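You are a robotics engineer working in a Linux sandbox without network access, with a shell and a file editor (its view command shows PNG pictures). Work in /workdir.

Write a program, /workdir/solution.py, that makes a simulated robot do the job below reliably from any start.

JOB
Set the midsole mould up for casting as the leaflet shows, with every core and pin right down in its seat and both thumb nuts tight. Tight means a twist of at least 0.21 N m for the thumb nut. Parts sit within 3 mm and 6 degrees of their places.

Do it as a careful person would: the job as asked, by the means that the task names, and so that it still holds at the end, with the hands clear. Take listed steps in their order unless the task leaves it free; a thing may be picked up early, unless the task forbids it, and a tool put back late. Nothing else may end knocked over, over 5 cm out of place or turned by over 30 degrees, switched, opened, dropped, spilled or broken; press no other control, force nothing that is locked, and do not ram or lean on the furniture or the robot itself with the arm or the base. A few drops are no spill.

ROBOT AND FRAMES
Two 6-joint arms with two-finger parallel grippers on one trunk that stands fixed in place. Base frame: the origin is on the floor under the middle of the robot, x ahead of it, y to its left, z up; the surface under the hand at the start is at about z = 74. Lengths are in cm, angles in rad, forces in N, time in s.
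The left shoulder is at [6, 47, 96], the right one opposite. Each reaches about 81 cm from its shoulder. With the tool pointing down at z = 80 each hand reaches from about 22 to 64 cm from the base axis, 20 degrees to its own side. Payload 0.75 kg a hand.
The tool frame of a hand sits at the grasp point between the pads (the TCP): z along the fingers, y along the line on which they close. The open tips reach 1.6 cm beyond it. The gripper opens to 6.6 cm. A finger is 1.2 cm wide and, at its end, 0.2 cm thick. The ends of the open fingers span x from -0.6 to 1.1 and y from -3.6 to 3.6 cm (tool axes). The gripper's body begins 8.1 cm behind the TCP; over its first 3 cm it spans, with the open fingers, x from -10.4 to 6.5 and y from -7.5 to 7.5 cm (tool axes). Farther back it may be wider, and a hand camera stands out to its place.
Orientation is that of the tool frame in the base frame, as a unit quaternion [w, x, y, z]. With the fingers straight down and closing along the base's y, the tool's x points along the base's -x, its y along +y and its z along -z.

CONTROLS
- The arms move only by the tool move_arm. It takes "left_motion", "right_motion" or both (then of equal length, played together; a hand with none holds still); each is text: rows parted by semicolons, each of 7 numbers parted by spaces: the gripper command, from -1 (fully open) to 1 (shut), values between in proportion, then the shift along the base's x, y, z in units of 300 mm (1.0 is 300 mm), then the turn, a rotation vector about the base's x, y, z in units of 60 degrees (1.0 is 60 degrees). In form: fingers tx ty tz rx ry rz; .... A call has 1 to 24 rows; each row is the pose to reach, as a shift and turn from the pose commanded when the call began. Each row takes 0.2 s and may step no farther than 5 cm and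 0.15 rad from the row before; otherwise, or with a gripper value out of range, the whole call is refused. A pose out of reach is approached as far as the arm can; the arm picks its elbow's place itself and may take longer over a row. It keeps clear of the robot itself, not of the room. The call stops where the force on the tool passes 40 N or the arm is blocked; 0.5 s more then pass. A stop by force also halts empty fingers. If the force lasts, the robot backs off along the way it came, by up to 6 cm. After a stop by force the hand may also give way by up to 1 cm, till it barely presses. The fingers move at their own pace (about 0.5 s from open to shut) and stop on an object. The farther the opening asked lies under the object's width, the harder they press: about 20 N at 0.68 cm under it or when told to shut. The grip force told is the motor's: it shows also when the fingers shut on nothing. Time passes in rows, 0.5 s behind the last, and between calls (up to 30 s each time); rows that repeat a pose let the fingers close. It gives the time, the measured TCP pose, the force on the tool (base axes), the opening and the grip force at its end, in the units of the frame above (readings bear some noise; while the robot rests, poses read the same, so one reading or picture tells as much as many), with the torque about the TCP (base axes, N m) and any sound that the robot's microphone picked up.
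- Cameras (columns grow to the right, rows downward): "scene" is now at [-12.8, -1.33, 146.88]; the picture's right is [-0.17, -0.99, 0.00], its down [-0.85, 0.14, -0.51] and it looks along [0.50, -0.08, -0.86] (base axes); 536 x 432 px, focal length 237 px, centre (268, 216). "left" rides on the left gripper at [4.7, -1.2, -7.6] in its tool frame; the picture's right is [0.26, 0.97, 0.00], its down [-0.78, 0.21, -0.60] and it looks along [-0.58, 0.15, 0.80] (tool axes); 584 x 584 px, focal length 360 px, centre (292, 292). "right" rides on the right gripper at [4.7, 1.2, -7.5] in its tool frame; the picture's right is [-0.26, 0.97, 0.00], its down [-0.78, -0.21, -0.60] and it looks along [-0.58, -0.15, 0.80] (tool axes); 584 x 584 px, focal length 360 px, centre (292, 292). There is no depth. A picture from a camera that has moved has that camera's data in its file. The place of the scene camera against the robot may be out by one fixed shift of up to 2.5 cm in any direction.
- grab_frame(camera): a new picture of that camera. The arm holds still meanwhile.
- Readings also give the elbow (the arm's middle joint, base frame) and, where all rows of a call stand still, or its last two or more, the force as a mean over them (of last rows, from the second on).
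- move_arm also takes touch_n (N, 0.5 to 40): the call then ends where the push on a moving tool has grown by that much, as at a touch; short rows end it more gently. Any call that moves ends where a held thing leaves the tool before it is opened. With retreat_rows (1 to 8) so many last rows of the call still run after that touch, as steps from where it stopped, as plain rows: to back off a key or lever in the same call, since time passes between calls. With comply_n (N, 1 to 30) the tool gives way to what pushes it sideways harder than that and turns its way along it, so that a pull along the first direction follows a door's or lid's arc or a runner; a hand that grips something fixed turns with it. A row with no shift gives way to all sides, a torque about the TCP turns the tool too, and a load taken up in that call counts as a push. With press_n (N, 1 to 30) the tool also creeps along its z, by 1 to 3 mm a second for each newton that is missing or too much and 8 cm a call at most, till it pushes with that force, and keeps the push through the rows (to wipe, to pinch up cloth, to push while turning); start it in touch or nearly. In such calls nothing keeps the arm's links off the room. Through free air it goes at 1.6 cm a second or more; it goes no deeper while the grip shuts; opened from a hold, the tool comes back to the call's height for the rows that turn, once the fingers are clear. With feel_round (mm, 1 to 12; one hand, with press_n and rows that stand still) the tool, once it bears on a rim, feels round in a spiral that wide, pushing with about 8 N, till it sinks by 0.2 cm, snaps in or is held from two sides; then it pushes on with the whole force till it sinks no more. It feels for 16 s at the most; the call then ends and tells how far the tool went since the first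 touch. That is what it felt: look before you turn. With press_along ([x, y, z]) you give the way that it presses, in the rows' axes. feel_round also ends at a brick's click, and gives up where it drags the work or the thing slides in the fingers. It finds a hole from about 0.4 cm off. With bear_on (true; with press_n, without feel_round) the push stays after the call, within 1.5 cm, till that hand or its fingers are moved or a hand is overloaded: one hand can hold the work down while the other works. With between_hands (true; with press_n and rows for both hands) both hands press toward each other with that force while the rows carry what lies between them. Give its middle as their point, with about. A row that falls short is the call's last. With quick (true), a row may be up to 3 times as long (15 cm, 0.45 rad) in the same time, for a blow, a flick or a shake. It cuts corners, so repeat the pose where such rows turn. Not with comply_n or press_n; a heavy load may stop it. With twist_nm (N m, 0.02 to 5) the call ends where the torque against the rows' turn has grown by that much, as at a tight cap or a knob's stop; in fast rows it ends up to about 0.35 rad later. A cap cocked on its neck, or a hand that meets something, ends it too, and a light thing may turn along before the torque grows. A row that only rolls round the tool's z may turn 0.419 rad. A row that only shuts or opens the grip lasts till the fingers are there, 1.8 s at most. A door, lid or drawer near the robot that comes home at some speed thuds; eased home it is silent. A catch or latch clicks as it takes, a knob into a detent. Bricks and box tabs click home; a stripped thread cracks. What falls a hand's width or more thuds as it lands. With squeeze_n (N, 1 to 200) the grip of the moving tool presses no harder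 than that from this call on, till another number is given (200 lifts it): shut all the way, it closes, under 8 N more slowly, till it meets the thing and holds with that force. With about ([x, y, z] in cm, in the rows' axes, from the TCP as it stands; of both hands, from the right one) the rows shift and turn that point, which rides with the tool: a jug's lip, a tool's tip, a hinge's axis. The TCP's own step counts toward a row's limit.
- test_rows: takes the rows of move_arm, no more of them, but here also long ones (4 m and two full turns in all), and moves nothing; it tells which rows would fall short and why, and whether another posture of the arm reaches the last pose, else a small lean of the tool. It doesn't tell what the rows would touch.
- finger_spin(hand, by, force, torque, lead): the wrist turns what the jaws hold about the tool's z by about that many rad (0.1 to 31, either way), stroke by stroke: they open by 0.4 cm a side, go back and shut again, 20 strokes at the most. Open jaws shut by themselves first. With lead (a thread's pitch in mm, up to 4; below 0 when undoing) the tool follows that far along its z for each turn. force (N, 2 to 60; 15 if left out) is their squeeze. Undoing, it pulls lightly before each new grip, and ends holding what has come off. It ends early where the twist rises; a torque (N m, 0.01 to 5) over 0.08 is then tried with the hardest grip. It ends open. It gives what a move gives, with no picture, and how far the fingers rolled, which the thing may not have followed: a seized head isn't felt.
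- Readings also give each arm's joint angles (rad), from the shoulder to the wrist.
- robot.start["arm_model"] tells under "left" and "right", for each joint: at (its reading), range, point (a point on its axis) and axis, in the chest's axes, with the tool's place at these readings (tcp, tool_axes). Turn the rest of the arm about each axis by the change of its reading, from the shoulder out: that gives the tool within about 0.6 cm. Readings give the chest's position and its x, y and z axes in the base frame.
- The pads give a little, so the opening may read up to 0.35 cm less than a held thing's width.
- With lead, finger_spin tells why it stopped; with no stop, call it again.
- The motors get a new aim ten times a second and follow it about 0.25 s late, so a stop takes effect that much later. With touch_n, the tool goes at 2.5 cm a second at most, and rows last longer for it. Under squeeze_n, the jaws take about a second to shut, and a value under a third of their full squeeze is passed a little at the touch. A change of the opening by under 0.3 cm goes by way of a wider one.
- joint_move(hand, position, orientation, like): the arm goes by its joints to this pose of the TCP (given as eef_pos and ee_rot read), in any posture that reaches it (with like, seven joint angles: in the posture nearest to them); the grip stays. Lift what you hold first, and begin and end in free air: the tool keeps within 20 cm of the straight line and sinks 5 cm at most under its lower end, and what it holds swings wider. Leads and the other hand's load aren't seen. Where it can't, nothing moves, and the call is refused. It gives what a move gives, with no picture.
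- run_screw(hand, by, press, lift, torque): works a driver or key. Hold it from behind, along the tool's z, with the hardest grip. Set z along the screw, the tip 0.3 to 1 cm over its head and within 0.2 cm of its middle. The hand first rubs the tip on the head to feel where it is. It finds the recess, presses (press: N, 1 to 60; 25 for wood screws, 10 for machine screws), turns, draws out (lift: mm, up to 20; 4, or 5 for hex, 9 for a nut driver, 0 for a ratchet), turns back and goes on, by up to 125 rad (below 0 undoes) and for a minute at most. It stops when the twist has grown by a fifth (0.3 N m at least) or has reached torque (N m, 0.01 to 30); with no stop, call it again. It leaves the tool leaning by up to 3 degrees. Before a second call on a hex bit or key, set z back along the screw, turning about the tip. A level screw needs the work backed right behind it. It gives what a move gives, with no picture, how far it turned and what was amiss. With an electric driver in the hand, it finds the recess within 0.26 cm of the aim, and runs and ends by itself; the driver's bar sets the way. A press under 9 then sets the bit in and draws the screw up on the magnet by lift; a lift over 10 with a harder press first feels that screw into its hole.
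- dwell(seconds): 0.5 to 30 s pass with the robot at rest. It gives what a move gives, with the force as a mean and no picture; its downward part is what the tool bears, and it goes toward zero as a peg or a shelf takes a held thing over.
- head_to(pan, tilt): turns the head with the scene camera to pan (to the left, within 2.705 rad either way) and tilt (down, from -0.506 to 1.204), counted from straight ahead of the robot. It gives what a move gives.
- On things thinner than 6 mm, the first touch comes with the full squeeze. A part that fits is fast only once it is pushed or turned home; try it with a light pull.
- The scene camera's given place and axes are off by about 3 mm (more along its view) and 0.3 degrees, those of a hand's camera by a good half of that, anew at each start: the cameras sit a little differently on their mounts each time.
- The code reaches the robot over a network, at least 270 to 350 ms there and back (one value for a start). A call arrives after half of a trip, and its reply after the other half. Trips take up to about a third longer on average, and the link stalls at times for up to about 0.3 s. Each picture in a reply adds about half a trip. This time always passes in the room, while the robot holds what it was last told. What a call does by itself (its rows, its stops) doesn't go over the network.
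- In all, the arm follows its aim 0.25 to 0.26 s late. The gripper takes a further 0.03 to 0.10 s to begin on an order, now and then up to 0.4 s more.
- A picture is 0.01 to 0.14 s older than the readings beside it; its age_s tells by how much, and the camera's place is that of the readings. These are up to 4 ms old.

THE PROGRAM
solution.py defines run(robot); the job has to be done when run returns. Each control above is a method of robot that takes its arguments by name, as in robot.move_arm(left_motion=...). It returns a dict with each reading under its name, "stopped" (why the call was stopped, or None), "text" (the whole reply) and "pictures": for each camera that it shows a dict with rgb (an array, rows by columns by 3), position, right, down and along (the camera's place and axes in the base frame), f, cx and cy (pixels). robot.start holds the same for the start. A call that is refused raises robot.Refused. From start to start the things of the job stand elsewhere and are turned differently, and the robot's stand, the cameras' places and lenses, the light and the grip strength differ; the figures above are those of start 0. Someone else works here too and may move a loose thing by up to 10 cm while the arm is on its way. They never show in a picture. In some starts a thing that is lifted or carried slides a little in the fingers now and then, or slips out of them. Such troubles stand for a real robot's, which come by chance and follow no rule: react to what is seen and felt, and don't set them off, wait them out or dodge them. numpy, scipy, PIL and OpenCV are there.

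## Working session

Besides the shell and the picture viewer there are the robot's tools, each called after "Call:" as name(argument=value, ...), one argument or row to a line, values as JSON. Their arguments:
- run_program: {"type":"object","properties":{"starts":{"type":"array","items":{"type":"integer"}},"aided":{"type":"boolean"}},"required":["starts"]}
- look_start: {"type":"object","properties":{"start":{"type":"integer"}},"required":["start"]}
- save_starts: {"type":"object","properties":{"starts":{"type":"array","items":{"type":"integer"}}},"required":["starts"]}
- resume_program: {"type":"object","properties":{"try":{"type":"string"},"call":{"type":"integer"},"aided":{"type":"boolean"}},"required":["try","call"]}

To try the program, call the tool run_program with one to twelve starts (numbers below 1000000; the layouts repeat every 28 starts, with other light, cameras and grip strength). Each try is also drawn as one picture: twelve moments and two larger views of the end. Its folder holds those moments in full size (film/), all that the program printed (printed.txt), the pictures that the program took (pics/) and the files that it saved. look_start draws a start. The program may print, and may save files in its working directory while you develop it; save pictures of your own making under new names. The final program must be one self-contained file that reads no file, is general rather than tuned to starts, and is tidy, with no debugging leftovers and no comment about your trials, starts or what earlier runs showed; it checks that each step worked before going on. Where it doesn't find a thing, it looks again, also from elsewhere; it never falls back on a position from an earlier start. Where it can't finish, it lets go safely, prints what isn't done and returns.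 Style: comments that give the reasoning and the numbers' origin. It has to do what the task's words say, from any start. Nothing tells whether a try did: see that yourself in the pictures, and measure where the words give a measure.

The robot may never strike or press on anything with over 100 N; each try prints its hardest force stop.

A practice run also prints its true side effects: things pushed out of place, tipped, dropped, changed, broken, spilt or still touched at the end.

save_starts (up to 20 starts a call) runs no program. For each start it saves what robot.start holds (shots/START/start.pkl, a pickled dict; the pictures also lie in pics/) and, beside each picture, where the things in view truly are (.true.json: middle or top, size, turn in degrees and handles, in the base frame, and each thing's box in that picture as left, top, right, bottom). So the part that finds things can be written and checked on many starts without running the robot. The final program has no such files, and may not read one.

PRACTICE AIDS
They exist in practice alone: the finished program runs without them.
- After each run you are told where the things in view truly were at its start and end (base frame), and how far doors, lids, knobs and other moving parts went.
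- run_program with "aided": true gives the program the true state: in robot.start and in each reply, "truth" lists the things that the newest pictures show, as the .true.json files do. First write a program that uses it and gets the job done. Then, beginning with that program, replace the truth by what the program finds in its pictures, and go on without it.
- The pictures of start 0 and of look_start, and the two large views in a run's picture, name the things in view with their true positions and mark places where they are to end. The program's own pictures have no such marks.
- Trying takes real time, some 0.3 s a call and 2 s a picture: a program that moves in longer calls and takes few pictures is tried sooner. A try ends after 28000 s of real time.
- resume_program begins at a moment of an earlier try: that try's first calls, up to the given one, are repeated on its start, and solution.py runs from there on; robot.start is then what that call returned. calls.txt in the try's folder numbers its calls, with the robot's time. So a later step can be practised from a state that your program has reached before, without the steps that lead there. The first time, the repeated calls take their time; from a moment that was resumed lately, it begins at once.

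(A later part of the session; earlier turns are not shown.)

```bash
cd /workdir; cat src/80_job*
```

```text
# ---------------------------------------------------------------- the job

class Seat:
    """A place in the mould: the height of the part's foot there, and how far it has to go in."""

    def __init__(self, kind, place, height, depth):
        self.kind, self.offset, self.depth = kind, pose((*place, height)), depth
        self.part, self.done, self.tries = None, False, 0
        self.thread = THREAD        # how far a nut has yet to go down


def leaflet_steps():
    top = PLATE_THICKNESS
    return [[Seat(ARCH, ARCH_SEAT, -1.4, 0.6)],
            [Seat(BALL, BALL_SEAT, -1.4, 0.6)],
            [Seat(HEEL, HEEL_SEAT, -1.4, 0.6)],
            [Seat(GUIDE, place, -1.8, 1.8) for place in GUIDE_HOLES],
            [Seat(PLATE, (0, 0), 0.0, 2.6)],
            [Seat(NUT, place, top, 1.2) for place in STUDS],
            [Seat(PIN, place, top - PIN.neck, PIN.neck) for place in PIN_HOLES],
            [Seat(BUSH, SPRUE_HOLE, top - 0.7, 0.7)]]


class Job(Hands):
    def __init__(self, robot):
        super().__init__(robot)
        self.steps = leaflet_steps()
        self.last_seen = None

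    # ---- finding

    def survey(self):
        bench, wrong = self.bench, []
        for pan, tilt in ((-0.15, 0.8), (0.15, 0.7), (-0.45, 0.9), (0.5, 0.8), (0.0, 0.95)):
            view = self.overview(pan, tilt)
            if bench.lay_out(view, wrong):
                bench.find_plate(view)
                bench.notice(view)
                try:
                    self.use(min(self.arms, key=lambda arm: apart(bench.rack, pose(arm.chain.shoulder))))
                    return self.see_rack()
                except Setback as setback:
                    print(setback)
                    wrong = [] if self.arm.calibrated or wrong else [bench.mould]
                    for arm in self.arms:
                        self.park(arm)
                        arm.forget()
        raise Missing("the mould and the rack can't be made out")

    def at_hand(self, kind):
        return [part for part in self.bench.parts if part.kind is kind and part.loose and not part.vague]

    def see_plate(self, part):
        """At first the plate is taken to lie level, though either way round."""
        slant, side, height, lean = ((0.8, 0.0, 0.04, 0.003), (0.4, 0.5, 1.0, 0.1), (0.7, -0.7, 1.0, 0.1))[part.looks - 1]
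        for view in self.views_of(part.middle, 22, [(slant, side)]):
            view.blocked_by(self.bench.screens(part))
            fit = max((view.find(PLATE.edges, T, self.arm.doubt(view, T) + resting(T, T[:3, 3], 1.5, height, lean, 0.1), 0.12)
                       for T in (part.T, part.T @ upright((0, 0, 0), np.pi))), key=lambda fit: fit.count)
            if fit.share > 0.6:
                part.T, part.vague = fit.T, False

    def inspect(self, kind, count=1):
        """Has a close look at what might be such a part, until so many are at hand. Tells whether they are."""
        bench = self.bench
        for _ in range(16):
            vague = [part for part in bench.parts if part.vague and part.kind.hue == kind.hue and part.looks < 3 and
                     (part.kind is PLATE) == (kind is PLATE)]
            if len(self.at_hand(kind)) >= count or not vague:
                break
            part = min(vague, key=lambda part: np.linalg.norm(part.middle - self.arm.chain.shoulder) +
                       10 * part.looks + 100 * part.doubtful)
            part.looks += 1
            if kind is PLATE:
                self.see_plate(part)
            elif part.looks == 1 and kind is not GUIDE:
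                for view in self.views_of(part.middle, 17, [(0.8, 0.0)]):
                    bench.notice(view)
            elif views := list(self.views_of(part.middle, 14, [(0.7, -0.9), (0.3, 0.0), (0.7, 0.9)])):
                bench.make_out(views, part)
        return len(self.at_hand(kind)) >= count

    def sweep(self, kind, points, near, count=1):
        """Looks at these points with the hands' cameras, the nearest first, until so many such parts are at hand."""
        while not self.inspect(kind, count):
            if not len(points):
                return False
            point = points[np.linalg.norm(points - near, axis=1).argmin()]
            done = np.linalg.norm(points - point, axis=1) < 2
            for view in self.views_of(point, 21, [(0.4, 0.0)]):
                self.bench.notice(view)
                done |= self.bench.shows(view, points) & (np.linalg.norm(points - view.camera[:3, 3], axis=1) < 30)
                if kind is GUIDE:
                    self.bench.notice_guide(view, points[done])
            points = points[~done]
        return True

    def find(self, kind):
        """Sees to it that a part of this kind is at hand. One that has gone astray is looked for at once, where it
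        was last seen. Then it looks from the head, then where the head can't see, and then everywhere in reach."""
        bench = self.bench
        if self.last_seen is None and self.inspect(kind):
            return
        near = bench.mould[:3, 3] if self.last_seen is None else self.last_seen
        points = np.array([(x, y, bench.level_under(np.array([x, y, 0.0])) + 1.0)
                           for x, y in View.GRID[::8, ::8][bench.top[::8, ::8]]
                           if min(np.linalg.norm(arm.chain.shoulder[:2] - (x, y)) for arm in self.arms) < 72])
        points = points[LEAFLET_WEDGE.at(bench.leaflet).gap(points) > 0]
        if self.last_seen is not None and kind is not PLATE:
            count = sum(seat.kind is kind and seat.part is None for seats in self.steps for seat in seats)
            self.sweep(kind, points[np.linalg.norm((points - near)[:, :2], axis=1) < 11], near, count)
        self.last_seen = None
        if self.inspect(kind):
            return
        view = self.overview()
        bench.notice(view)
        if kind is PLATE:
            bench.find_plate(view)
        elif not self.sweep(kind, points[~bench.shows(view, points)], near):
            # It may have been taken for another part of its colour.
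            for part in bench.parts:
                if part.loose and part.kind.hue == kind.hue and part.kind is not PLATE:
                    part.doubt()
            self.sweep(kind, points, near)
        if not self.inspect(kind):
            raise Missing(f"no {kind.name} is to be found")

    def study(self, part):
        """Looks from several sides at an oval core, whose turn one picture tells only to about 2 degrees."""
        bench, kind = self.bench, part.kind
        if kind in (BALL, HEEL) and part.yaw_doubt > 0.005 and lean_of(part.T) < 0.1:
            yaw, turns = yaw_of(part.T), []
            for view in self.views_of(apply(part.T, UP * kind.height), 10.5, [(0.8, side) for side in (-1.2, -0.4, 0.4, 1.2)]):
                if bench.shows_part(view, part):
                    fitted = bench.measure(view, part, self.arm.doubt(view, part.T))
                    seen = view.oval_yaw(kind, part.T) if fitted else None
                    if seen is not None:
                        turns.append(wrap(seen - yaw, np.pi))
                    if part.loose:
                        self.make_sure(view, part, fitted)
            if turns:
                part.T, part.yaw_doubt = upright(part.T[:3, 3], yaw + np.median(turns)), 0.002

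    # ---- one seat

    def height_in(self, view, seat, least_share=0.5):
        """How high a picture shows a seat's part to stand over its place; None if it doesn't show it there."""
        part, T = seat.part, self.seen @ self.bench.mould @ seat.offset
        T = T @ upright((0, 0, 0), yaw_of(inv(T) @ part.T))
        view.blocked_by(self.bench.screens(part))
        starts = [raised(T, height) for height in np.arange(0, seat.depth + 0.1, 0.3)]
        cov = resting(T, T[:3, 3], 0.05, 0.5, 0.01, part.yaw_doubt)
        fit = view.best_fit(part.kind.edges, T, cov, starts)
        if fit.share < least_share:
            return None
        part.T = inv(self.seen) @ fit.T
        return fit.T[2, 3] - T[2, 3]

    def bring(self, seat):
        """Takes a part to its seat, or one stage on the way there."""
        bench, kind = self.bench, seat.kind
        self.find(kind)
        parts = self.at_hand(kind)
        for part in parts:
            self.study(part)
        move = plan_move(bench, self.arms, parts, bench.mould @ seat.offset, seat.depth + 1.4)
        if move is None:
            parts[0].doubt()
            raise Setback(f"the {kind.name} can't be gripped where it lies")
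        arm, part, goal, opening = move.arm, move.part, move.goal, move.leave_opening
        self.take(move)
        if np.abs(arm.held @ move.grip - np.eye(4)).max() > 0.3 and kind is not PLATE:
            # It has slid in the fingers, so another turn of the hand may now suit it better.
            choice = plan_turn(bench, arm, goal, seat.depth + 1.4)
            goal, opening = (goal, opening) if choice[0] is None else choice
        if not move.final:
            return self.lay(goal, opening)
        if kind is PLATE:
            # The plate will hide the mould, so the hand takes its bearings short of it.
            T = raised(goal, 6.5) @ inv(arm.held)
            self.go(pose(10 * unit(T[:3, 0] * (1, 1, 0))) @ T)
            self.sight()
        if kind is NUT:
            self.start_thread(goal, seat.depth)
        else:
            self.insert(goal, seat.depth)
        self.let_go(part, opening)
        part.loose, seat.part, seat.thread = False, part, THREAD
        if kind is PLATE:
            self.landmark = PLATE.edges

    def fill(self, seat):
        if seat.part is None:
            self.bring(seat)
        if seat.part is not None:
            if seat.kind is NUT:
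                self.tighten(seat)
            self.confirm(seat)
            seat.done = True

    def confirm(self, seat):
        """A picture tells a part's height to about 1.5 mm; a turn of 6 degrees is allowed."""
        part, kind = seat.part, seat.kind
        limit = 0.3 if kind is NUT else 0.18
        # A core that sits cocked on its pocket's edge still matches half of the edges of a level one.
        height = self.height_in(self.sight(), seat, 0.72)
        if height is None or height > limit:
            for view in self.views_of(part.middle, 13, [(0.9, 0.5), (0.9, -0.5), (0.6, 0.0)]):
                height = self.height_in(view, seat, 0.6)
                if height is not None and height <= limit:
                    break
            else:
                if kind is not NUT:
                    part.doubt()
                    seat.part = None
                raise Lost(part.middle, f"the {kind.name} isn't down in its seat")
        self.study(part)
        if kind in (BALL, HEEL) and abs(wrap(yaw_of(inv(self.bench.mould) @ part.T), np.pi)) > 0.06:
            part.loose, seat.part = True, None
            raise Setback(f"the {kind.name} is turned in its seat")

    # ---- the thumb nuts

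    def start_thread(self, goal, depth):
        """Sets the nut on its stud and gives it a first turn, bearing down so that the thread takes."""
        arm, centre = self.arm, goal[:3, 3]
        goals = swung(raised(goal, THREAD), centre, np.arange(0, 0.9, 0.1))
        strains = arm.strain(arm.joints_for(goals @ inv(arm.held)))
        self.insert(goals[np.cumprod(strains <= strains[0] + 0.7).sum() - 1], depth - THREAD)
        path = arm.joints_for(swung(raised(arm.tool, -0.4), apply(arm.tool, arm.held[:3, 3]), -np.arange(0, 1.7, 0.1)))
        count = max(1, np.cumprod(arm.strain(path) < 3).sum())
        arm.follow(path[:count], bear=True)

    def tighten(self, seat):
        """Runs the nut down stroke by stroke, and then turns it on until it withstands the grip."""
        nut, centre = seat.part, apply(self.bench.mould, seat.offset[:3, 3])
        # The hand strays by up to 0.6 on its way back round the nut.
        opening = NUT.width + 1.7
        _, first, span, arm = min(((*plan_stroke(self.bench, arm, nut, centre, opening), arm) for arm in self.arms),
                                  key=lambda choice: choice[0])
        if first is None:
            raise Missing("there is no room to turn the thumb nut")
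        self.use(arm)
        arm.opening, pad = opening, TIP - 0.35 * UP
        self.go(raised(first, THREAD + 2.0))
        # Seven steps make an eighth of a turn; two more are kept in reserve.
        step, last = np.pi / 28, round(span * 28 / np.pi)
        turned, look_at, begin = 0.0, 0.0, 0
        while turned < 3 * 2 * np.pi * THREAD / PITCH:
            if turned >= look_at:
                seen = self.height_in(self.sight(), seat)
                if seen is None:
                    nut.doubt()
                    seat.part = None
                    raise Lost(nut.middle, "the thumb nut has come off its stud")
                # Once the thread has taken, counting the turns tells the height better than a picture does.
                seat.thread = np.clip(np.clip(seat.thread, seen - 0.2, seen + 0.2), 0, THREAD)
                poses, look_at = self.seen @ swung(first, centre, -step * np.arange(last + 3)), turned + 2 * np.pi
            arm.settle(pad, apply(raised(poses[begin], seat.thread), pad), 0.12, 3, 0.2)
            arm.grip(0)
            if not -0.45 < arm.width - NUT.width < 0.2:
                raise Setback("the fingers didn't close on the thumb nut")
            stroke = raised(poses, seat.thread - 0.25 * (seat.thread > THREAD - 0.2))
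            if seat.thread > 0.15:
                arm.follow(arm.joints_for(stroke[begin:last + 1]), bear=True, twist_nm=0.25)
                look_at = 0.0 if arm.reading["stopped"] else look_at
            elif self.wrench(stroke[begin + 1:], pad):
                return self.let_go(nut)
            end = np.argmin([np.linalg.norm(rotv(T[:3, :3].T @ arm.tool[:3, :3])) for T in stroke])
            turned += max(step * (end - begin), 0.5)
            seat.thread = max(0, seat.thread - step * (end - begin) * PITCH / (2 * np.pi))
            # A stroke that broke off near the end probably began on the corners, so the next begins elsewhere.
            begin = (begin + 2) % 6 if seat.thread < 0.15 and end < last - 1 else 0
            arm.grip(opening)
            arm.follow(arm.joints_for(raised(poses[max(end, begin)::-1][:max(end - begin, 0) + 1], seat.thread + 0.1)))
        raise Missing("the thumb nut doesn't come tight")

    def wrench(self, stroke, pad):
        """Turns by a few degrees at a time, and tells whether the nut has prised the fingers open. Its flats rise
        by 1.1 cm a rad, so the least grip of 20 N takes 0.22 N m for that, and about 0.1 N m more for friction.
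        Turning on from there would only work the fingers off the nut."""
        arm, path = self.arm, self.arm.joints_for(stroke)
        least, done, middle = arm.width, 0, apply(stroke[0], pad)
        while done < len(path) and arm.width > NUT.width - 0.37:
            resisted = arm.width > least + 0.03
            steps = path[done:done + 1] if resisted else path[:-2][done:done + 3]
            if not len(steps) or np.linalg.norm((apply(arm.tool, pad) - middle)[:2]) > 0.55:
                break
            arm.follow(steps, 2, bear=True)
            if arm.width > least + 0.125:
                return True
            least, done = min(least, arm.width), done + len(steps)
        return False

    def recover(self):
        """Empties the hand and takes it clear. What it holds goes into the rack, on a free spot of the bench, or else
        on what lies right under it."""
        arm, part = self.arm, self.arm.load
        for step in [self.lift, self.rack_up, self.lay_aside] * (not arm.overloaded) + [self.lower]:
            if arm.load is not None and not arm.slipped:
                with suppress(Setback, self.robot.Refused):
                    step()
        if arm.slipped:
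            # What has slipped out is first looked for straight under the hand.
            T, arm.load = arm.tool @ arm.held, None
            fall = apply(T, part.kind.points)[:, 2].min() - self.bench.level_under(apply(T, part.kind.body.middle), part)
            part.T, part.loose, part.vague, part.looks = raised(T, -max(fall, 0)), True, True, 0
            self.last_seen = part.middle
        with suppress(Setback, self.robot.Refused):
            self.let_go(part)

    def work(self):
        self.survey()
        for seats in self.steps:
            # The hand leans over what is nearer to it, so far seats come first. One that gives trouble waits.
            seats.sort(key=lambda seat: -apart(self.bench.mould @ seat.offset, pose(self.arm.chain.shoulder)))
            while empty := [seat for seat in seats if not seat.done]:
                seat = min(empty, key=lambda seat: seat.tries // 4)
                if seat.tries == 12:
                    raise Missing(f"the {seat.kind.name} couldn't be seated")
                seat.tries += 1
                try:
                    self.fill(seat)
                except Missing:
                    raise
                except (Setback, self.robot.Refused) as setback:
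                    print(setback)
                    if isinstance(setback, Lost):
                        self.last_seen = setback.place
                    self.recover()


def run(robot):
    job = Job(robot)
    try:
        job.work()
    except (Setback, robot.Refused) as setback:
        print("Gave up:", setback)
        job.recover()
    left = [seat.kind.name for seats in job.steps for seat in seats if not seat.done]
    if left:
        print("Not done:", ", ".join(left))
    for arm in job.arms:
        with suppress(Setback, robot.Refused):
            job.park(arm)
```

```bash
cd /workdir; cat src/50_bench*
```

```text
# ---------------------------------------------------------------- what is where

class Part:
    def __init__(self, kind, T, vague=False, racked=False):
        self.kind, self.T, self.racked = kind, T, racked
        self.vague = vague          # not yet made out from near by
        self.loose = True           # neither in a hand nor in its seat
        self.yaw_doubt = 0.3
        self.looks = 0              # how often it was looked at in vain
        self.missed = []            # the tool's poses in which it couldn't be taken

    @property
    def middle(self):
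        return apply(self.T, self.kind.body.middle)

    @property
    def doubtful(self):
        """A patch of colour on top of the mould is mostly a reflection."""
        return self.kind in LUMPS.values() and self.T[2, 3] > BENCH + 1

    def doubt(self):
        """Has the part made out anew before it is handled."""
        self.loose, self.vague, self.looks = True, True, 1

    @property
    def hulls(self):
        return [hull.at(self.T) for hull in self.kind.hulls]


def resting(T, centre, shift, height, lean, yaw):
    """A covariance for a shape at T from doubts along and about the bench's axes through a centre."""
    A = adjoint(inv(T) @ pose(centre))
    return A @ spread(shift, shift, height, lean, lean, yaw) @ A.T


def scattered(T, reach, step, yaws=(0.0,)):
    offsets = np.arange(-reach, reach + 1e-6, step)
    return [pose((x, y, 0)) @ pose(T[:3, 3], rotm(UP * yaw) @ T[:3, :3]) for x in offsets for y in offsets for yaw in yaws]


def levelled(T, height):
    return upright((*T[:2, 3], height), yaw_of(T))


class Bench:
    """All that is known of the things on the bench."""

    def __init__(self):
        self.mould = self.rack = self.leaflet = self.top = None
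        self.rack_known = False     # from near by
        self.parts = []

    def solids(self, without=None, block=(MOULD_BLOCK,)):
        return ([solid.at(self.mould) for solid in [*block, MOULD_BASE, *STUD_SOLIDS]] +
                [RACK_BLOCK.at(self.rack), RACK_TABS.at(self.rack), LEAFLET_WEDGE.at(self.leaflet)] +
                [hull for part in self.parts if part is not without and not part.doubtful for hull in part.hulls])

    def screens(self, part):
        """What may hide a part. Bodies that it would stand in are left out, but for those with holes for it."""
        return [solid for solid in self.solids(part, MOULD_PIECES) if solid.radius > 5 or solid.gap(part.middle) > 0.7]

    def surfaces(self, without=None, block=(MOULD_BLOCK,)):
        """The bodies that are wide enough for a part to lie on."""
        return [solid for solid in self.solids(without, block) if 5 < solid.radius < 20]

    def level_under(self, point, without=None):
        tops = [(solid.points[:, 2].max(), solid) for solid in self.surfaces(without)]
        level = max([BENCH] + [top for top, solid in tops if solid.gap(np.r_[point[:2], top - 0.1]) < 0])
        x, y, _ = apply(inv(self.mould), point)
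        if level < self.mould[2, 3] + 0.1 and cv2.pointPolygonTest(CAVITY_OUTLINE, (x, y), False) > 0:
            return self.mould[2, 3] + FLOOR
        return level

    def bears(self, points):
        """Whether the bench's top lies under all these points."""
        cells = np.round((np.atleast_2d(points)[:, :2] - View.GRID[0, 0]) / 0.4).astype(int)
        return (cells >= 0).all() and (cells < self.top.shape[::-1]).all() and self.top[cells[:, 1], cells[:, 0]].all()

    # ---- from the head's camera

    @staticmethod
    def locate(view, shape, level, height, taken):
        """The places where a large flat thing seems to lie, other than those taken; the likeliest first."""
        fits = []
        for T in view.search(shape, level, height):
            for start in (T, T @ upright((0, 0, 0), np.pi)):
                if all(apart(start, other) > 9 for other in taken):
                    fits.append(view.fit(shape, start, spread(1, 1, 0.3, 0.005, 0.005, 0.06), rounds=((3, 0.8),) * 3))
        return sorted((fit for fit in fits if fit.share > 0.35), key=lambda fit: -fit.score)

    def lay_out(self, view, wrong):
        """Finds the mould, the bench's outline, the leaflet and the rack; tells whether mould and rack were there.
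        The mould isn't looked for at the places known to be wrong."""
        moulds = self.locate(view, mould_edges, 0, BENCH + MOULD_HEIGHT, wrong)
        plates = self.locate(view, PLATE.edges, PLATE_THICKNESS, BENCH, [])
        if not moulds:
            return False

        def with_plate(mould):
            """Mould and plate look alike from afar, so they are given out together."""
            return mould.score + max([0] + [plate.score for plate in plates if apart(plate.T, mould.T) > 9])

        self.mould = levelled(max(moulds, key=with_plate).T, BENCH + MOULD_HEIGHT)
        # The bench is the piece of its colour round the mould, with the holes filled that the things make in it.
        # Its legs are darker.
        green = view.from_above(view.hue("bench").astype(np.uint8), BENCH) > 0
        light = view.from_above(view.blurred(0.9)[..., 1], BENCH)
        near = np.linalg.norm(View.GRID - self.mould[:2, 3], axis=-1) < 25
        if not (green & near).any():
            return False
        green &= light > 0.7 * np.median(light[green & near])
        _, pieces = cv2.connectedComponents(cv2.morphologyEx(green.astype(np.uint8), cv2.MORPH_OPEN, np.ones((7, 7))))
        piece = np.isin(pieces, pieces[near & (pieces > 0)]).astype(np.uint8)
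        top = cv2.fillConvexPoly(np.zeros_like(piece), cv2.convexHull(cv2.findNonZero(piece)), 1)
        self.top = cv2.erode(top, np.ones((7, 7))) > 0
        # The leaflet faces the robot from behind the mould. Unseen, it is taken to stand as near as it could.
        behind = upright((self.mould[0, 3] + 8, self.mould[1, 3], BENCH), -np.pi / 2)
        poses = [T for T in scattered(behind, 24, 1.0, np.arange(-0.4, 0.41, 0.05)) if T[0, 3] >= behind[0, 3] - 1]
        fits = [view.fit(lambda eye: LEAFLET_EDGES, T, spread(1, 1, 0.5, 0.02, 0.005, 0.05), rounds=View.NARROW)
                for T in view.best_of(lambda eye: LEAFLET_EDGES, poses, 1.5, 5, 3.0)]
        best = max(fits, key=lambda fit: fit.count)
        self.leaflet = levelled(best.T, BENCH) if best.share > 0.5 else behind
        return self.find_rack(view)

    def find_rack(self, view):
        """The black rack is told from the black hands by the crowd of red heads at one end of it."""
        height = BENCH + RACK_HEIGHT
        heads = [view.on_level(pixel, height + 0.9) for pixel, _ in view.patches(view.hue("red"), 2)]
        heads = np.array([head for head in heads if self.bears(head) and
                          np.isinf(LEAFLET_WEDGE.at(self.leaflet).hit(view.camera[:3, 3], head - view.camera[:3, 3]))])
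        if len(heads) < 2:
            return False
        close = np.linalg.norm(heads - heads[:, None], axis=-1) < 9.5
        crowd = heads[close[close.sum(1).argmax()]].mean(0)
        among = pose(-np.mean([place for kind, place in RACK_PLACES if kind is PIN], axis=0) * (1, 1, 0))
        fits = []
        for yaw in np.arange(0, 6.28, np.pi / 4):
            poses = scattered(upright((*crowd[:2], height), yaw), 2.0, 0.5, np.arange(-0.4, 0.41, 0.05)) @ among
            fits += [view.fit(rack_edges, T, spread(1, 1, 0.3, 0.005, 0.005, 0.06), rounds=View.NARROW)
                     for T in view.best_of(rack_edges, poses, 1.2, 2, 1.5)]
        best = max(fits, key=lambda fit: fit.count)
        if best.share < 0.35:
            return False
        self.rack = levelled(best.T, height)
        self.parts = [Part(kind, self.rack @ pose(place), racked=True) for kind, place in RACK_PLACES]
        return True

    def move_rack(self, T):
        for part in self.parts:
            if part.racked:
                part.T = T @ inv(self.rack) @ part.T
        self.rack = T

    def find_plate(self, view):
        for fit in self.locate(view, PLATE.edges, PLATE_THICKNESS, BENCH, [self.mould, self.rack])[:1]:
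            self.parts = [part for part in self.parts if part.kind is not PLATE]
            self.parts.append(Part(PLATE, levelled(fit.T, BENCH), vague=True))

    # ---- small parts

    def shows(self, view, points, without=None):
        """Which of these points a picture shows in the open."""
        pixels, depth = view.project(points), apply(inv(view.camera), points)[:, 2]
        view.depth = view.hand
        shown = view.inside(pixels, 25) & view.in_sight(pixels, depth) & (depth > 5)
        for solid in self.solids(without):
            shown &= ~solid.hides(points, view.camera[:3, 3], 0.3) | (solid.gap(points) < 0.3)
        return shown

    def shows_part(self, view, part):
        crown = 0.4 * np.array([(0, 0, 1), (1, 0, 1), (-1, 0, 1), (0, 1, 1), (0, -1, 1)])
        return apart(view.camera, part.T) < 40 and self.shows(view, part.middle + crown, part).all()

    def ground(self, view, pixel):
        """The point that a patch of colour stands for, and the level under it; None for the leaflet's pictures and
        for what lies off the bench."""
        eye, end = view.camera[:3, 3], view.on_level(pixel, BENCH)
        share = min([1.0] + [solid.hit(eye, end - eye, 0.3) for solid in self.surfaces()])
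        board = LEAFLET_WEDGE.at(self.leaflet).hit(eye, end - eye, 0.5)
        if board < share and (1 - board) * (eye[2] - BENCH) > 2.8:
            return None
        level = self.level_under(eye + share * (end - eye))
        point = view.on_level(pixel, level + 0.9)
        return (point, level) if self.bears(point) else None

    def notice(self, view):
        """Drops the loose parts that a picture shows to be gone, and adds those that have turned up."""
        eye = view.camera[:3, 3]
        for hue in ("red", "brass", "blue", "green"):
            patches = view.patches(view.hue(hue))

            def belongs(pixel, part):
                """The head's camera may be 2 cm off, that of a hand a few mm."""
                distance = np.linalg.norm(part.middle - eye)
                ray = unit(view.camera[:3, :3] @ view.rays(pixel))
                leeway = 0.02 * distance + (1.5 if part.vague else 0.0)
                return np.linalg.norm(np.cross(ray, part.middle - eye)) < part.kind.body.radius * 0.8 + leeway

            for part in [part for part in self.parts if part.kind.hue == hue and part.loose]:
                if self.shows_part(view, part) and not any(belongs(pixel, part) for pixel, _ in patches):
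                    self.parts.remove(part)
            for pixel, area in sorted(patches, key=lambda patch: -patch[1]):
                owners = [part for part in self.parts if part.kind.hue == hue and belongs(pixel, part)]
                ground = self.ground(view, pixel) if all(part.vague for part in owners) else None
                if ground is None:
                    continue
                point, level = ground
                if not 0.5 < area * (apply(inv(view.camera), point)[2] / view.f) ** 2 < 20:
                    continue
                lump = Part(LUMPS[hue], upright((*point[:2], level)), vague=True)
                for owner in owners:
                    self.parts.remove(owner)
                    lump.looks, lump.missed = max(lump.looks, owner.looks), lump.missed + owner.missed
                plain = level == BENCH and apart(view.camera, lump.T) < 30 and self.shows_part(view, lump)
                self.parts.append(plain and self.identify(view, hue, pixel) or lump)

    def notice_guide(self, view, points):
        """A guide pin has the mould's own colour, so its outline is tried all round the points that are shown."""
        view.blocked_by(self.solids(block=MOULD_PIECES))
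        places = np.array([T for point in points for T in scattered(pose(point - UP), 1.44, 0.32)])
        turns = [upright((0, 0, 0), yaw) @ rest for rest in GUIDE.rests
                 for yaw in np.arange(0, 0.1 if rest[2, 2] > 0.5 else np.pi, np.pi / 16)]
        fits = [view.fit(GUIDE.edges, T, resting(T, apply(T, GUIDE.body.middle), 0.5, 1.0, 0.15, 0.2))
                for turn in turns for T in view.best_of(GUIDE.edges, places @ turn, 2.5, 3, 1.5)]
        known = [part.middle for part in self.parts if part.kind is GUIDE]
        fits = [fit for fit in fits if fit.share > 0.5 and fit.count > 30 and
                all(np.linalg.norm(apply(fit.T, GUIDE.body.middle) - middle) > 1.5 for middle in known)]
        likenesses = [self.likeness(view, GUIDE, fit, view.hue("steel")) for fit in fits]
        if max(likenesses, default=0) > 0.5:
            self.parts.append(Part(GUIDE, fits[np.argmax(likenesses)].T, vague=True))

    def likeness(self, view, kind, fit, mask):
        """From 0 to 1: how well a fit's edges lie, and how well it covers the patch of its colour."""
        cover = view.cover([solid.at(fit.T) for solid in ([kind.body] if kind is PIN else kind.solids)])
        near = cv2.dilate(cover.astype(np.uint8), np.ones((25, 25))) > 0
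        return (fit.share + (cover & mask).sum() / ((cover | mask & near).sum() + 1)) / 2

    @staticmethod
    def rested(view, hue, pixel, level):
        """The kinds and poses in which what shows at a pixel could rest on a level."""
        for kind in (kind for kind in COLOURED if kind.hue == hue):
            for turn in kind.restings:
                middle = turn @ kind.body.middle
                T = pose(view.on_level(pixel, level + middle[2] - (kind.points @ turn[2]).min()) - middle, turn)
                # Dark walls are missing from a patch, so its middle may be some millimetres off.
                yield kind, *view.best_of(kind.edges, scattered(T, 0.9, 0.15), 2.0, 1, 0)

    def identify(self, view, hue, pixel):
        """The part that a patch of colour is, if it clearly stands upright on the bench. One picture can't tell more."""
        view.blocked_by(self.surfaces(block=MOULD_PIECES))
        best, most = None, 0.72
        for kind, T in self.rested(view, hue, pixel, BENCH):
            fit = view.fit(kind.edges, T, resting(T, apply(T, kind.body.middle), 0.5, 0.04, 0.005, 0.3), rounds=View.WIDE[1:])
            likeness = self.likeness(view, kind, fit, view.hue(hue)) - 0.03 * (T[2, 2] < 0.9)
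            if likeness > most:
                best, most = Part(kind, fit.T) if T[2, 2] > 0.9 else None, likeness
        return best

    def guesses(self, views, masks, lump):
        """Kinds and poses to try for something vague, and whether they may lean."""
        if lump.kind is GUIDE:
            # It may lean on something, or have dropped straight into a hole.
            places = np.array([raised(T, height) for T in scattered(pose(lump.middle), 1.5, 0.3)
                               for height in np.arange(-4, 2.1, 0.4)])
            across = unit(np.cross(lump.T[:3, 2] + (0.01, 0, 0), UP))
            turns = [pose(rotation=rotm(across * lean)) @ pose(-lump.middle) @ lump.T for lean in np.arange(-0.6, 0.7, 0.2)]
            return [(GUIDE, T, True) for turn in turns
                    for T in views[0].best_of(GUIDE.edges, places @ turn, 3.0, 3, 0.5, views[1:])]
        # Its middle is where the lines of sight to its patches meet.
        weight, pull = 0.01 * np.eye(3), 0.01 * lump.middle
        for view, mask in zip(views, masks):
            eye = view.camera[:3, 3]
            rays = [unit(view.camera[:3, :3] @ view.rays(pixel)) for pixel, _ in view.patches(mask, 150)]
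            offs = [np.linalg.norm(np.cross(ray, lump.middle - eye)) for ray in rays]
            if min(offs, default=np.inf) < 2.5:
                across = np.eye(3) - np.outer(*[rays[np.argmin(offs)]] * 2)
                weight, pull = weight + across, pull + across @ eye
        if np.trace(weight) < 1:
            return []
        hue, centre = lump.kind.hue, np.linalg.solve(weight, pull)
        places = np.array([raised(T, height) for T in scattered(pose(centre), 0.4, 0.2) for height in np.arange(-0.8, 0.3, 0.2)])
        return ([(kind, T, False) for kind, T in self.rested(views[0], hue, views[0].project(centre), self.level_under(centre))] +
                [(kind, *views[0].best_of(kind.edges, places @ pose(-turn @ kind.body.middle, turn), 3.0, 1, 0, views[1:]), True)
                 for kind in COLOURED if kind.hue == hue for turn in kind.leanings])

    def make_out(self, views, lump):
        """Puts in the place of something vague the part that fits several pictures best, at any lean, if one does."""
        self.parts.remove(lump)
        alike = [hull for part in self.parts if part.kind.hue == lump.kind.hue and not part.vague for hull in part.hulls]
        masks = [view.hue(lump.kind.hue) & ~view.cover(alike if lump.kind is not GUIDE else []) for view in views]
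        surfaces, best, most = self.surfaces(block=MOULD_PIECES), None, 0.55
        for view in views:
            view.blocked_by(self.screens(lump))
        for kind, T, leaning in self.guesses(views, masks, lump):
            cov = resting(T, apply(T, kind.body.middle), 0.4, *((0.4, 0.3) if leaning else (0.04, 0.005)), 0.3)
            T = views[0].fit(kind.edges, T, cov, rounds=View.WIDE[:3] + View.WIDE[2:3], others=views[1:]).T
            # Each picture's own pose is a little off.
            fits = [view.fit(kind.edges, T, spread(0.06, 0.06, 0.06, 0.01, 0.01, 0.01), rounds=View.NARROW) for view in views]
            likeness = np.average([self.likeness(view, kind, fit, mask) for view, fit, mask in zip(views, fits, masks)],
                                  weights=[fit.in_sight + 1 for fit in fits])
            # It has to rest on something. Only what stands upright can reach into that, by a hole.
            points = apply(T, kind.points)
            gaps = [points[:, 2].min() - BENCH] + [solid.gap(points).min() for solid in surfaces]
            likeness -= 0.3 * max(min(gaps) - 0.3, -0.2 - (gaps[0] if abs(T[2, 2]) > 0.9 else min(gaps)), 0)
            # More freedom always makes for a somewhat better fit.
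            likeness -= 0.04 * (leaning and kind is not GUIDE)
            if likeness > most and sum(fit.count for fit in fits) > 30:
                best, most = Part(kind, T), likeness
        if best is None and lump.kind is not GUIDE:
            lump.looks = 3
            self.parts.append(lump)
        elif best is not None:
            if best.kind.stem is None and best.T[2, 2] < 0:
                best.T = best.T @ pose(UP * best.kind.height, rotm((np.pi, 0, 0)))
            points = apply(best.T, best.kind.points)
            lowest = points[points[:, 2].argmin()]
            gap = lowest[2] - self.level_under(lowest)
            # Where it nearly touches what lies under it, it is taken to touch.
            best.T, best.yaw_doubt, best.missed = raised(best.T, -gap * (abs(gap) < 0.3)), 0.05, lump.missed
            self.parts.append(best)

    def measure(self, view, part, doubt, reach=1.2):
        """Fits a loose part anew, up to reach from where it was. Tells whether it was there. One that lies may be
        propped up a little, and less of its outline shows against its shadow."""
        kind, T, lying = part.kind, part.T, abs(part.T[2, 2]) < 0.7
        view.blocked_by(self.screens(part))
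        starts = [T] + view.best_of(kind.edges, scattered(T, reach, reach / 8), 2.0, 3, 0.4)
        cov = doubt + resting(T, part.middle, reach / 2, 0.04, 0.04 if lying else 0.005, part.yaw_doubt)
        fit = view.best_fit(kind.edges, T, cov, starts)
        if fit.share < (0.38 if lying else 0.5):
            return False
        part.T, part.vague = fit.T, False
        return True
```

```bash
cd /workdir; grep -c . runs/029_start39/trace.txt; sed -E 's/ +/ /g' runs/029_start39/trace.txt | cut -c1-190 | grep -B16 -A6 -E "SETBACK" | head -120; cat dev/dbg.py
```

```text
888
 854 1911 push [ 1. -0.2 0.7] goal z 77.64 F [-5.4 -6.4 1.3] w 1.15 TRUE [56.5, -2.1, 79.5] y-49 t1
 855 1913 push [0.4 0. 1.5] goal z 77.26 F [-3.1 -3.4 0.6] w 1.15 TRUE [56.5, -2.1, 79.2] y-50 t1
 856 1915 push [0.4 0.4 0.6] goal z 76.96 F [-4.9 -5.3 2. ] w 1.15 TRUE [56.5, -2.1, 78.8] y-50 t1
 857 1917 push [0.6 0.8 1.6] goal z 76.57 F [1.9 1.6 3. ] w 1.15 TRUE [56.5, -2.1, 78.5] y-49 t1
 858 1918 push [0.4 0.8 1.5] goal z 76.28 F [0.4 1.8 3.4] w 1.15 TRUE [56.5, -2.1, 78.2] y-48 t1
 858 1918 sink core pin True 7
 858 1918 inserted
 861 0 learn r mould 0.86/100 innov [ 0. -1. 0.4] rest [ 0. -1. 0.4]
 861 0 height core pin -0.2 0.98/35 yaw 114.6 TRUE [56.5, -2.0, 78.2] y-48 t0
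 861 0 TAKE core pin right cost 3.1 tilt0.70 az1.56 st0.4 | tilt0.70 az1.17 st0.3 tip [0. 0. 3.] 
 864 0 learn r mould 0.95/92 innov [ 0.7 -0.2 -0.4] rest [ 0.7 -0.2 -0.4]
 864 0 measure core pin True 0.82/29 moved [-0. -0.8 0.2] at [ 60.6 -32.3 74.3] yaw 88.6+-17.2 TRUE [61.2, -32.2, 76.0] y-90 t0
 866 0 learn r mould 0.80/71 innov [ 0.1 -0.1 -0.3] rest [ 0.1 -0.1 -0.3]
 866 0 measure core pin True 0.85/30 moved [-0.2 -1. -0.1] at [ 60.6 -32.4 74.3] yaw 89.8+-17.2 TRUE [61.2, -32.2, 76.0] y-90 t0
 870 1940 settle [-1.5 -0. 1.8] -> [0.6 0.1 1. ] 3 F [ 3.2 -0.6 0.1]
 871 1942 shut 0.0 18.8
 873 1946 SETBACK in take : the fingers didn't close on the core pin
 873 1946 recover
 875 1950 TAKE core pin right cost 3.1 tilt0.70 az1.37 st0.4 | tilt0.70 az1.17 st0.3 tip [0. 0. 3.] 
 877 0 learn r rack 0.76/54 innov [ 0. 0. -0.5] rest [ 0. 0. -0.5]
 877 0 measure core pin True 0.80/29 moved [-0.4 -0.6 0.1] at [ 60.6 -36.1 74.3] yaw 75.6+-17.2 TRUE [61.2, -36.0, 76.0] y-90 t0
 877 0 gone core pin [ 60.6 -32.4 74.3]
 877 0 new something red [ 60.8 -31.6 76.4] yaw 0 lean 0 
 879 0 learn r rack 0.80/45 innov [ 0.1 -0. -0.8] rest [ 0.1 -0. -0.8]
 879 0 measure core pin True 0.87/32 moved [-0.3 -0.6 0. ] at [ 60.5 -36.1 74.3] yaw 74.0+-17.2 TRUE [61.2, -36.0, 76.0] y-90 t0
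 879 0 gone something red [ 60.8 -31.6 76.4]
 879 0 new something red [ 60.9 -31.7 76.4] yaw 0 lean 0 
 880 1958 settle [ 0.2 -0.5 0.5] -> [ 0.2 -0.5 0.5] 0 F [-3.3 0.8 1.7]
 881 1960 shut 0.0 19.1
 883 1964 SETBACK in take : the fingers didn't close on the core pin
 883 1964 recover
 885 1968 TAKE core pin right cost 3.1 tilt0.70 az1.76 st0.5 | tilt0.70 az1.17 st0.3 tip [0. 0. 3.] 
 887 0 learn r mould 0.86/53 innov [ 0.4 -0.1 -0.2] rest [ 0.4 -0.1 -0.2]
 887 0 measure core pin True 0.68/26 moved [0.1 0.2 0. ] at [ 56.3 -28.4 74.3] yaw 101.9+-17.2 TRUE [56.8, -28.4, 76.0] y-90 t0
 887 0 gone something red [ 60.9 -31.7 76.4]
 887 0 new something red [ 60.6 -31.7 76.4] yaw 0 lean 0 
--
 962 0 height core pin -0.0 0.97/34 yaw 147.7 TRUE [56.1, -7.7, 78.2] y-32 t0
 962 0 views of [ 60.4 -32.1 77.4] (14, [(0.7, -0.9), (0.3, 0.0), (0.7, 0.9)])
 964 0 learn r rack 1.00/33 innov [-0. -0. -0.] rest [-0. -0. -0.]
 966 0 learn r rack 0.99/62 innov [ 0.4 0.4 -0.8] rest [ 0.4 0.4 -0.8]
 968 0 learn r mould 1.00/56 innov [ 0.4 -0.5 -0.9] rest [ 0.4 -0.5 -0.9]
 968 0 make_out something red [ 60.4 -32.1 77.4] views [964, 966, 968]
 968 0 gone something red [ 60.4 -32.1 76.4]
 968 0 new core pin [ 61.8 -32.2 74.4] yaw -75 lean 21 TRUE [61.2, -32.1, 76.0] y-87 t0
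 968 0 TAKE core pin right cost 2.1 tilt0.00 az2.84 st0.7 | tilt0.35 az0.58 st0.0 tip [0.1 0. 2.8] 
 970 0 learn r rack 0.90/36 innov [-0.4 0.6 -0.2] rest [-0.4 0.5 -0.2]
 970 0 measure core pin True 0.52/20 moved [-0.8 0.8 -0. ] at [ 61.7 -32.1 74.4] yaw 161.1+-2.9 TRUE [61.2, -32.1, 76.0] y-87 t0
 973 2159 settle [2. 0.4 0.9] -> [-0.6 -0.1 -0.3] 2 F [-8.9 -2.2 1.3]
 974 2161 shut 1.19 23.4
 976 0 learn r rack 0.90/39 innov [ 0.2 -0. -0.5] rest [ 0.2 -0. -0.5]
 976 0 load 0.67/18 SLID vs grip [-7.8 0.5 4.5] lean 4.9 yaw 162.5 TRUE [61.3, -32.2, 79.5] y-89 t3
 976 0 insert at [ 4.7 -2.3 -1.3]
 978 2172 SETBACK in insert : the right arm didn't get where it was sent
 978 2172 recover
 979 2175 rack_up
 979 2175 insert at [21.3 -1.7 -3.5]
 981 0 learn r rack 1.00/68 innov [ 0.1 -0.4 -0.5] rest [ 0.1 -0.4 -0.5]
 981 0 load 0.83/19 SLID vs grip [ 0.1 0.1 -2.5] lean 4.3 yaw 21.7 TRUE [56.9, -28.2, 81.3] y130 t4
 983 0 learn r rack 1.00/58 innov [ 0.3 0.2 -0.5] rest [ 0.3 0.2 -0.4]
# ---- development only: tracing
import time as _time
_T = []; _S = {}
def _tr(*a):
    r = _S['robot']; _T.append('%4d %5.0f ' % (r.n, r.log[-1]['out'].get('t', 0)) + ' '.join(str(x) for x in a))
    if _S.get('echo'): print(_T[-1])
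def _true(kind, p):
    ts = _S['robot'].things(kind.name)
    if not ts: return ''
    t = min(ts, key=lambda t: np.linalg.norm(np.array(t['centre']) - p)); return 'TRUE %s y%d t%d' % (t['centre'], t['yaw'], t['tilt'])
def _wrap(cls, name, after=None, before=None):
    old = getattr(cls, name)
    def new(self, *a, **k):
        ctx = before(self, *a, **k) if before else None
        try: out = old(self, *a, **k)
        except Setback as e:
            if not hasattr(e, 'told'): e.told = 1; _tr('SETBACK in', name, ':', str(e)[:150])
            raise
        if after: after(self, out, ctx, *a, **k)
        return out
    setattr(cls, name, new)
def _mm(v): return np.round(np.array(v) * 10, 1)
def _desc(arm, T): return 'tilt%.2f az%.2f st%.1f' % (-np.arcsin(T[2, 0]), np.arctan2(-T[0, 1], T[1, 1]), arm.strain(arm.joints_for(T)))
def _keep(view, what, T):
    _S['robot'].log[view.n].setdefault('fits', []).append((what, inv(view.camera) @ T)); _S['robot'].log[view.n]['depth'] = view.hand.astype(np.float16)
_fit = View.fit
def _fit2(self, shape, *a, **k):
    f = _fit(self, shape, *a, **k); f.shape = shape; self.fits = getattr(self, 'fits', []) + [f]; return f
View.fit = _fit2
def _best(view, shape, since=0):
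    fs = [f for f in getattr(view, 'fits', [])[since:] if f.shape == shape]
    f = max(fs, key=lambda f: f.score) if fs else None
    return '%.2f/%d' % (f.share, f.count) if f else '-'
def _looked(s, v, c): v.n = _S['robot'].n
_wrap(Arm, 'look', _looked)
_wrap(Arm, 'learn', lambda s, o, c, view, fit, real, *a: (_tr('   learn', s.side[0], 'rack' if fit.shape is rack_edges else 'mould', '%.2f/%d' % (fit.share, fit.count), 'innov', _mm(c), 'rest', _mm((fit.T - real)[:3, 3])),
      _keep(view, 'rack' if fit.shape is rack_edges else 'mould' if fit.shape is mould_edges else 'cover plate', fit.T)), lambda s, view, fit, real, *a: (fit.T - real)[:3, 3])
_wrap(Arm, 'measure_mount', lambda s, o, c, v: _tr('   mount', s.mounted, _mm((s.mount - s.given_mount)[:3, 3])))
_wrap(Arm, 'settle', lambda s, o, c, point, goal, *a: _tr('   settle', _mm(c[1] - goal), '->', _mm(apply(s.tool, point) - goal), _S['robot'].n - c[0], 'F', s.force), lambda s, point, *a: (_S['robot'].n, apply(s.tool, point)))
_wrap(Arm, 'shift', lambda s, o, c, point, *goals, **k: k.get('bear') and _tr('   push' if len(goals) < 4 else '   circle', _mm(apply(s.tool, point) - goals[-1]), 'goal z %.2f' % goals[-1][2], 'F', s.force, 'w', s.width, _true(s.load.kind, apply(s.tool, point)) if s.load else ''))
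_wrap(Arm, 'grip', lambda s, o, c, w: w == 0 and _tr('   shut', s.width, s.reading[s.side + '_gripper_force']))
_wrap(Arm, 'send')
_wrap(Arm, 'follow', lambda s, o, c, *a, **k: k.get('bear') and _tr('   turn', 'w', s.width, 'T', s.torque, 'F', s.force, (s.reading['stopped'] or '')[:20], _true(NUT, apply(s.tool, TIP))))
_wrap(Bench, 'measure', lambda s, o, c, view, part, *a: (_tr('   measure', part.kind.name, o, _best(view, part.kind.edges), 'moved', _mm((part.T - c)[:3, 3]), 'at', part.T[:3, 3].round(1), 'yaw %.1f+-%.1f' % (np.degrees(yaw_of(part.T)), np.degrees(part.yaw_doubt)), _true(part.kind, part.middle)), _keep(view, part.kind.name, part.T)), lambda s, view, part, *a: part.T)
def _noticed(s, o, c, view):
    for p in c:
        if p not in s.parts: _tr('   gone', p.kind.name, p.T[:3, 3].round(1))
    for p in s.parts:
        if p not in c:
            _tr('   new', p.kind.name, p.T[:3, 3].round(1), 'yaw %.0f lean %.0f' % (np.degrees(yaw_of(p.T)), np.degrees(lean_of(p.T))), '' if p.vague else _true(p.kind, p.middle))
            if not p.vague: _keep(view, p.kind.name, p.T)
_wrap(Bench, 'notice', _noticed, lambda s, view: list(s.parts))
_wrap(Bench, 'lay_out', lambda s, o, c, v, w: _tr('layout', o, *[(T[:3, 3].round(1), round(np.degrees(yaw_of(T)), 1)) for T in (s.mould, s.rack, s.leaflet) if T is not None]))
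_wrap(Hands, 'see_load', lambda s, o, c, view: (_tr('   load', _best(view, s.arm.load.kind.edges), 'SLID' if s.arm.gripped is not c else '', 'vs grip', _mm((s.arm.held - c)[:3, 3]), 'lean %.1f yaw %.1f' % (np.degrees(lean_of(s.arm.load.T)), np.degrees(yaw_of(s.arm.load.T))), _true(s.arm.load.kind, s.arm.load.middle)), _keep(view, s.arm.load.kind.name, s.arm.load.T)), lambda s, v: s.arm.gripped)
_wrap(Hands, 'take', None, lambda s, m: _tr('TAKE', m.part.kind.name, m.arm.side, 'cost %.1f' % m.cost, _desc(m.arm, m.part.T @ m.take_turn @ m.grip), '|', _desc(m.arm, m.goal @ m.grip), 'tip', apply(m.grip, TIP).round(1), '' if m.final else 'RELAY %s' % m.goal[:2, 3].round()))
_wrap(Hands, 'insert', lambda s, o, c, g, d: _tr(' inserted'), lambda s, g, d: _tr(' insert at', (inv(s.bench.mould) @ g)[:3, 3].round(1)))
_wrap(Hands, 'views_of', None, lambda s, p, *a: _tr(' views of', np.round(p, 1), a))
_wrap(Job, 'height_in', lambda s, o, c, view, seat, *a: (_tr('   height', seat.kind.name, None if o is None else round(o * 10, 1), _best(view, seat.kind.edges, c), 'yaw %.1f' % np.degrees(yaw_of(inv(s.bench.mould) @ seat.part.T)), _true(seat.kind, seat.part.middle)), _keep(view, seat.kind.name, s.seen @ seat.part.T)), lambda s, view, seat, *a: len(getattr(view, 'fits', [])))
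for _n in ('rack_up', 'lower', 'lay', 'overview', 'calibrate', 'recover', 'tighten', 'wrench', 'sweep', 'confirm', 'find', 'study', 'survey'):
    _wrap(Job, _n, None, (lambda n: lambda s, *a, **k: _tr(' ' + n) if n not in ('find', 'study', 'confirm', 'sweep') else None)(_n))
_run = run
def _job(robot):
    _S['robot'] = robot; t = _time.process_time()
    try: _run(robot)
    finally:
        open('trace.txt', 'w').write('\n'.join(_T) + '\n'); print('calls', robot.n, 'cpu %.0f' % (_time.process_time() - t), 'setbacks', sum('SETBACK' in l for l in _T))
run = spied(_job, REPLAY if 'REPLAY' in globals() else None)
_wrap(Hands, 'sink', lambda s, o, c, t, d: _tr('  sink', s.arm.load.kind.name, o, _S['robot'].n - c), lambda s, t, d: (_tr('  mouth at %.2f floor %.2f' % (t[2] + d, t[2]), 'give', s.arm.give(s.arm.held[:3, 3]).round(2), 'reach %.0f' % s.arm.outreach(s.arm.q)), _S['robot'].n)[1])

_wrap(View, 'oval_yaw', lambda s, o, c, kind, T: _tr('   oval', None if o is None else round(np.degrees(o), 1), 'dist %.1f slant %.2f az %.0f' % (np.linalg.norm(c), np.arccos(-unit(c)[2]), np.degrees(np.arctan2(c[1], c[0]))), _true(kind, T[:3, 3])), lambda s, kind, T: T[:3, 3] + 2.2 * UP - s.camera[:3, 3])
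def _made(s, o, c, views, lump):
    _tr('   make_out', lump.kind.name, lump.middle.round(1), 'views', [v.n for v in views]); _noticed(s, o, c, views[0])
_wrap(Bench, 'make_out', _made, lambda s, *a: list(s.parts))
_wrap(Bench, 'notice_guide', lambda s, o, c, view, points: _noticed(s, o, c, view), lambda s, *a: list(s.parts))
```

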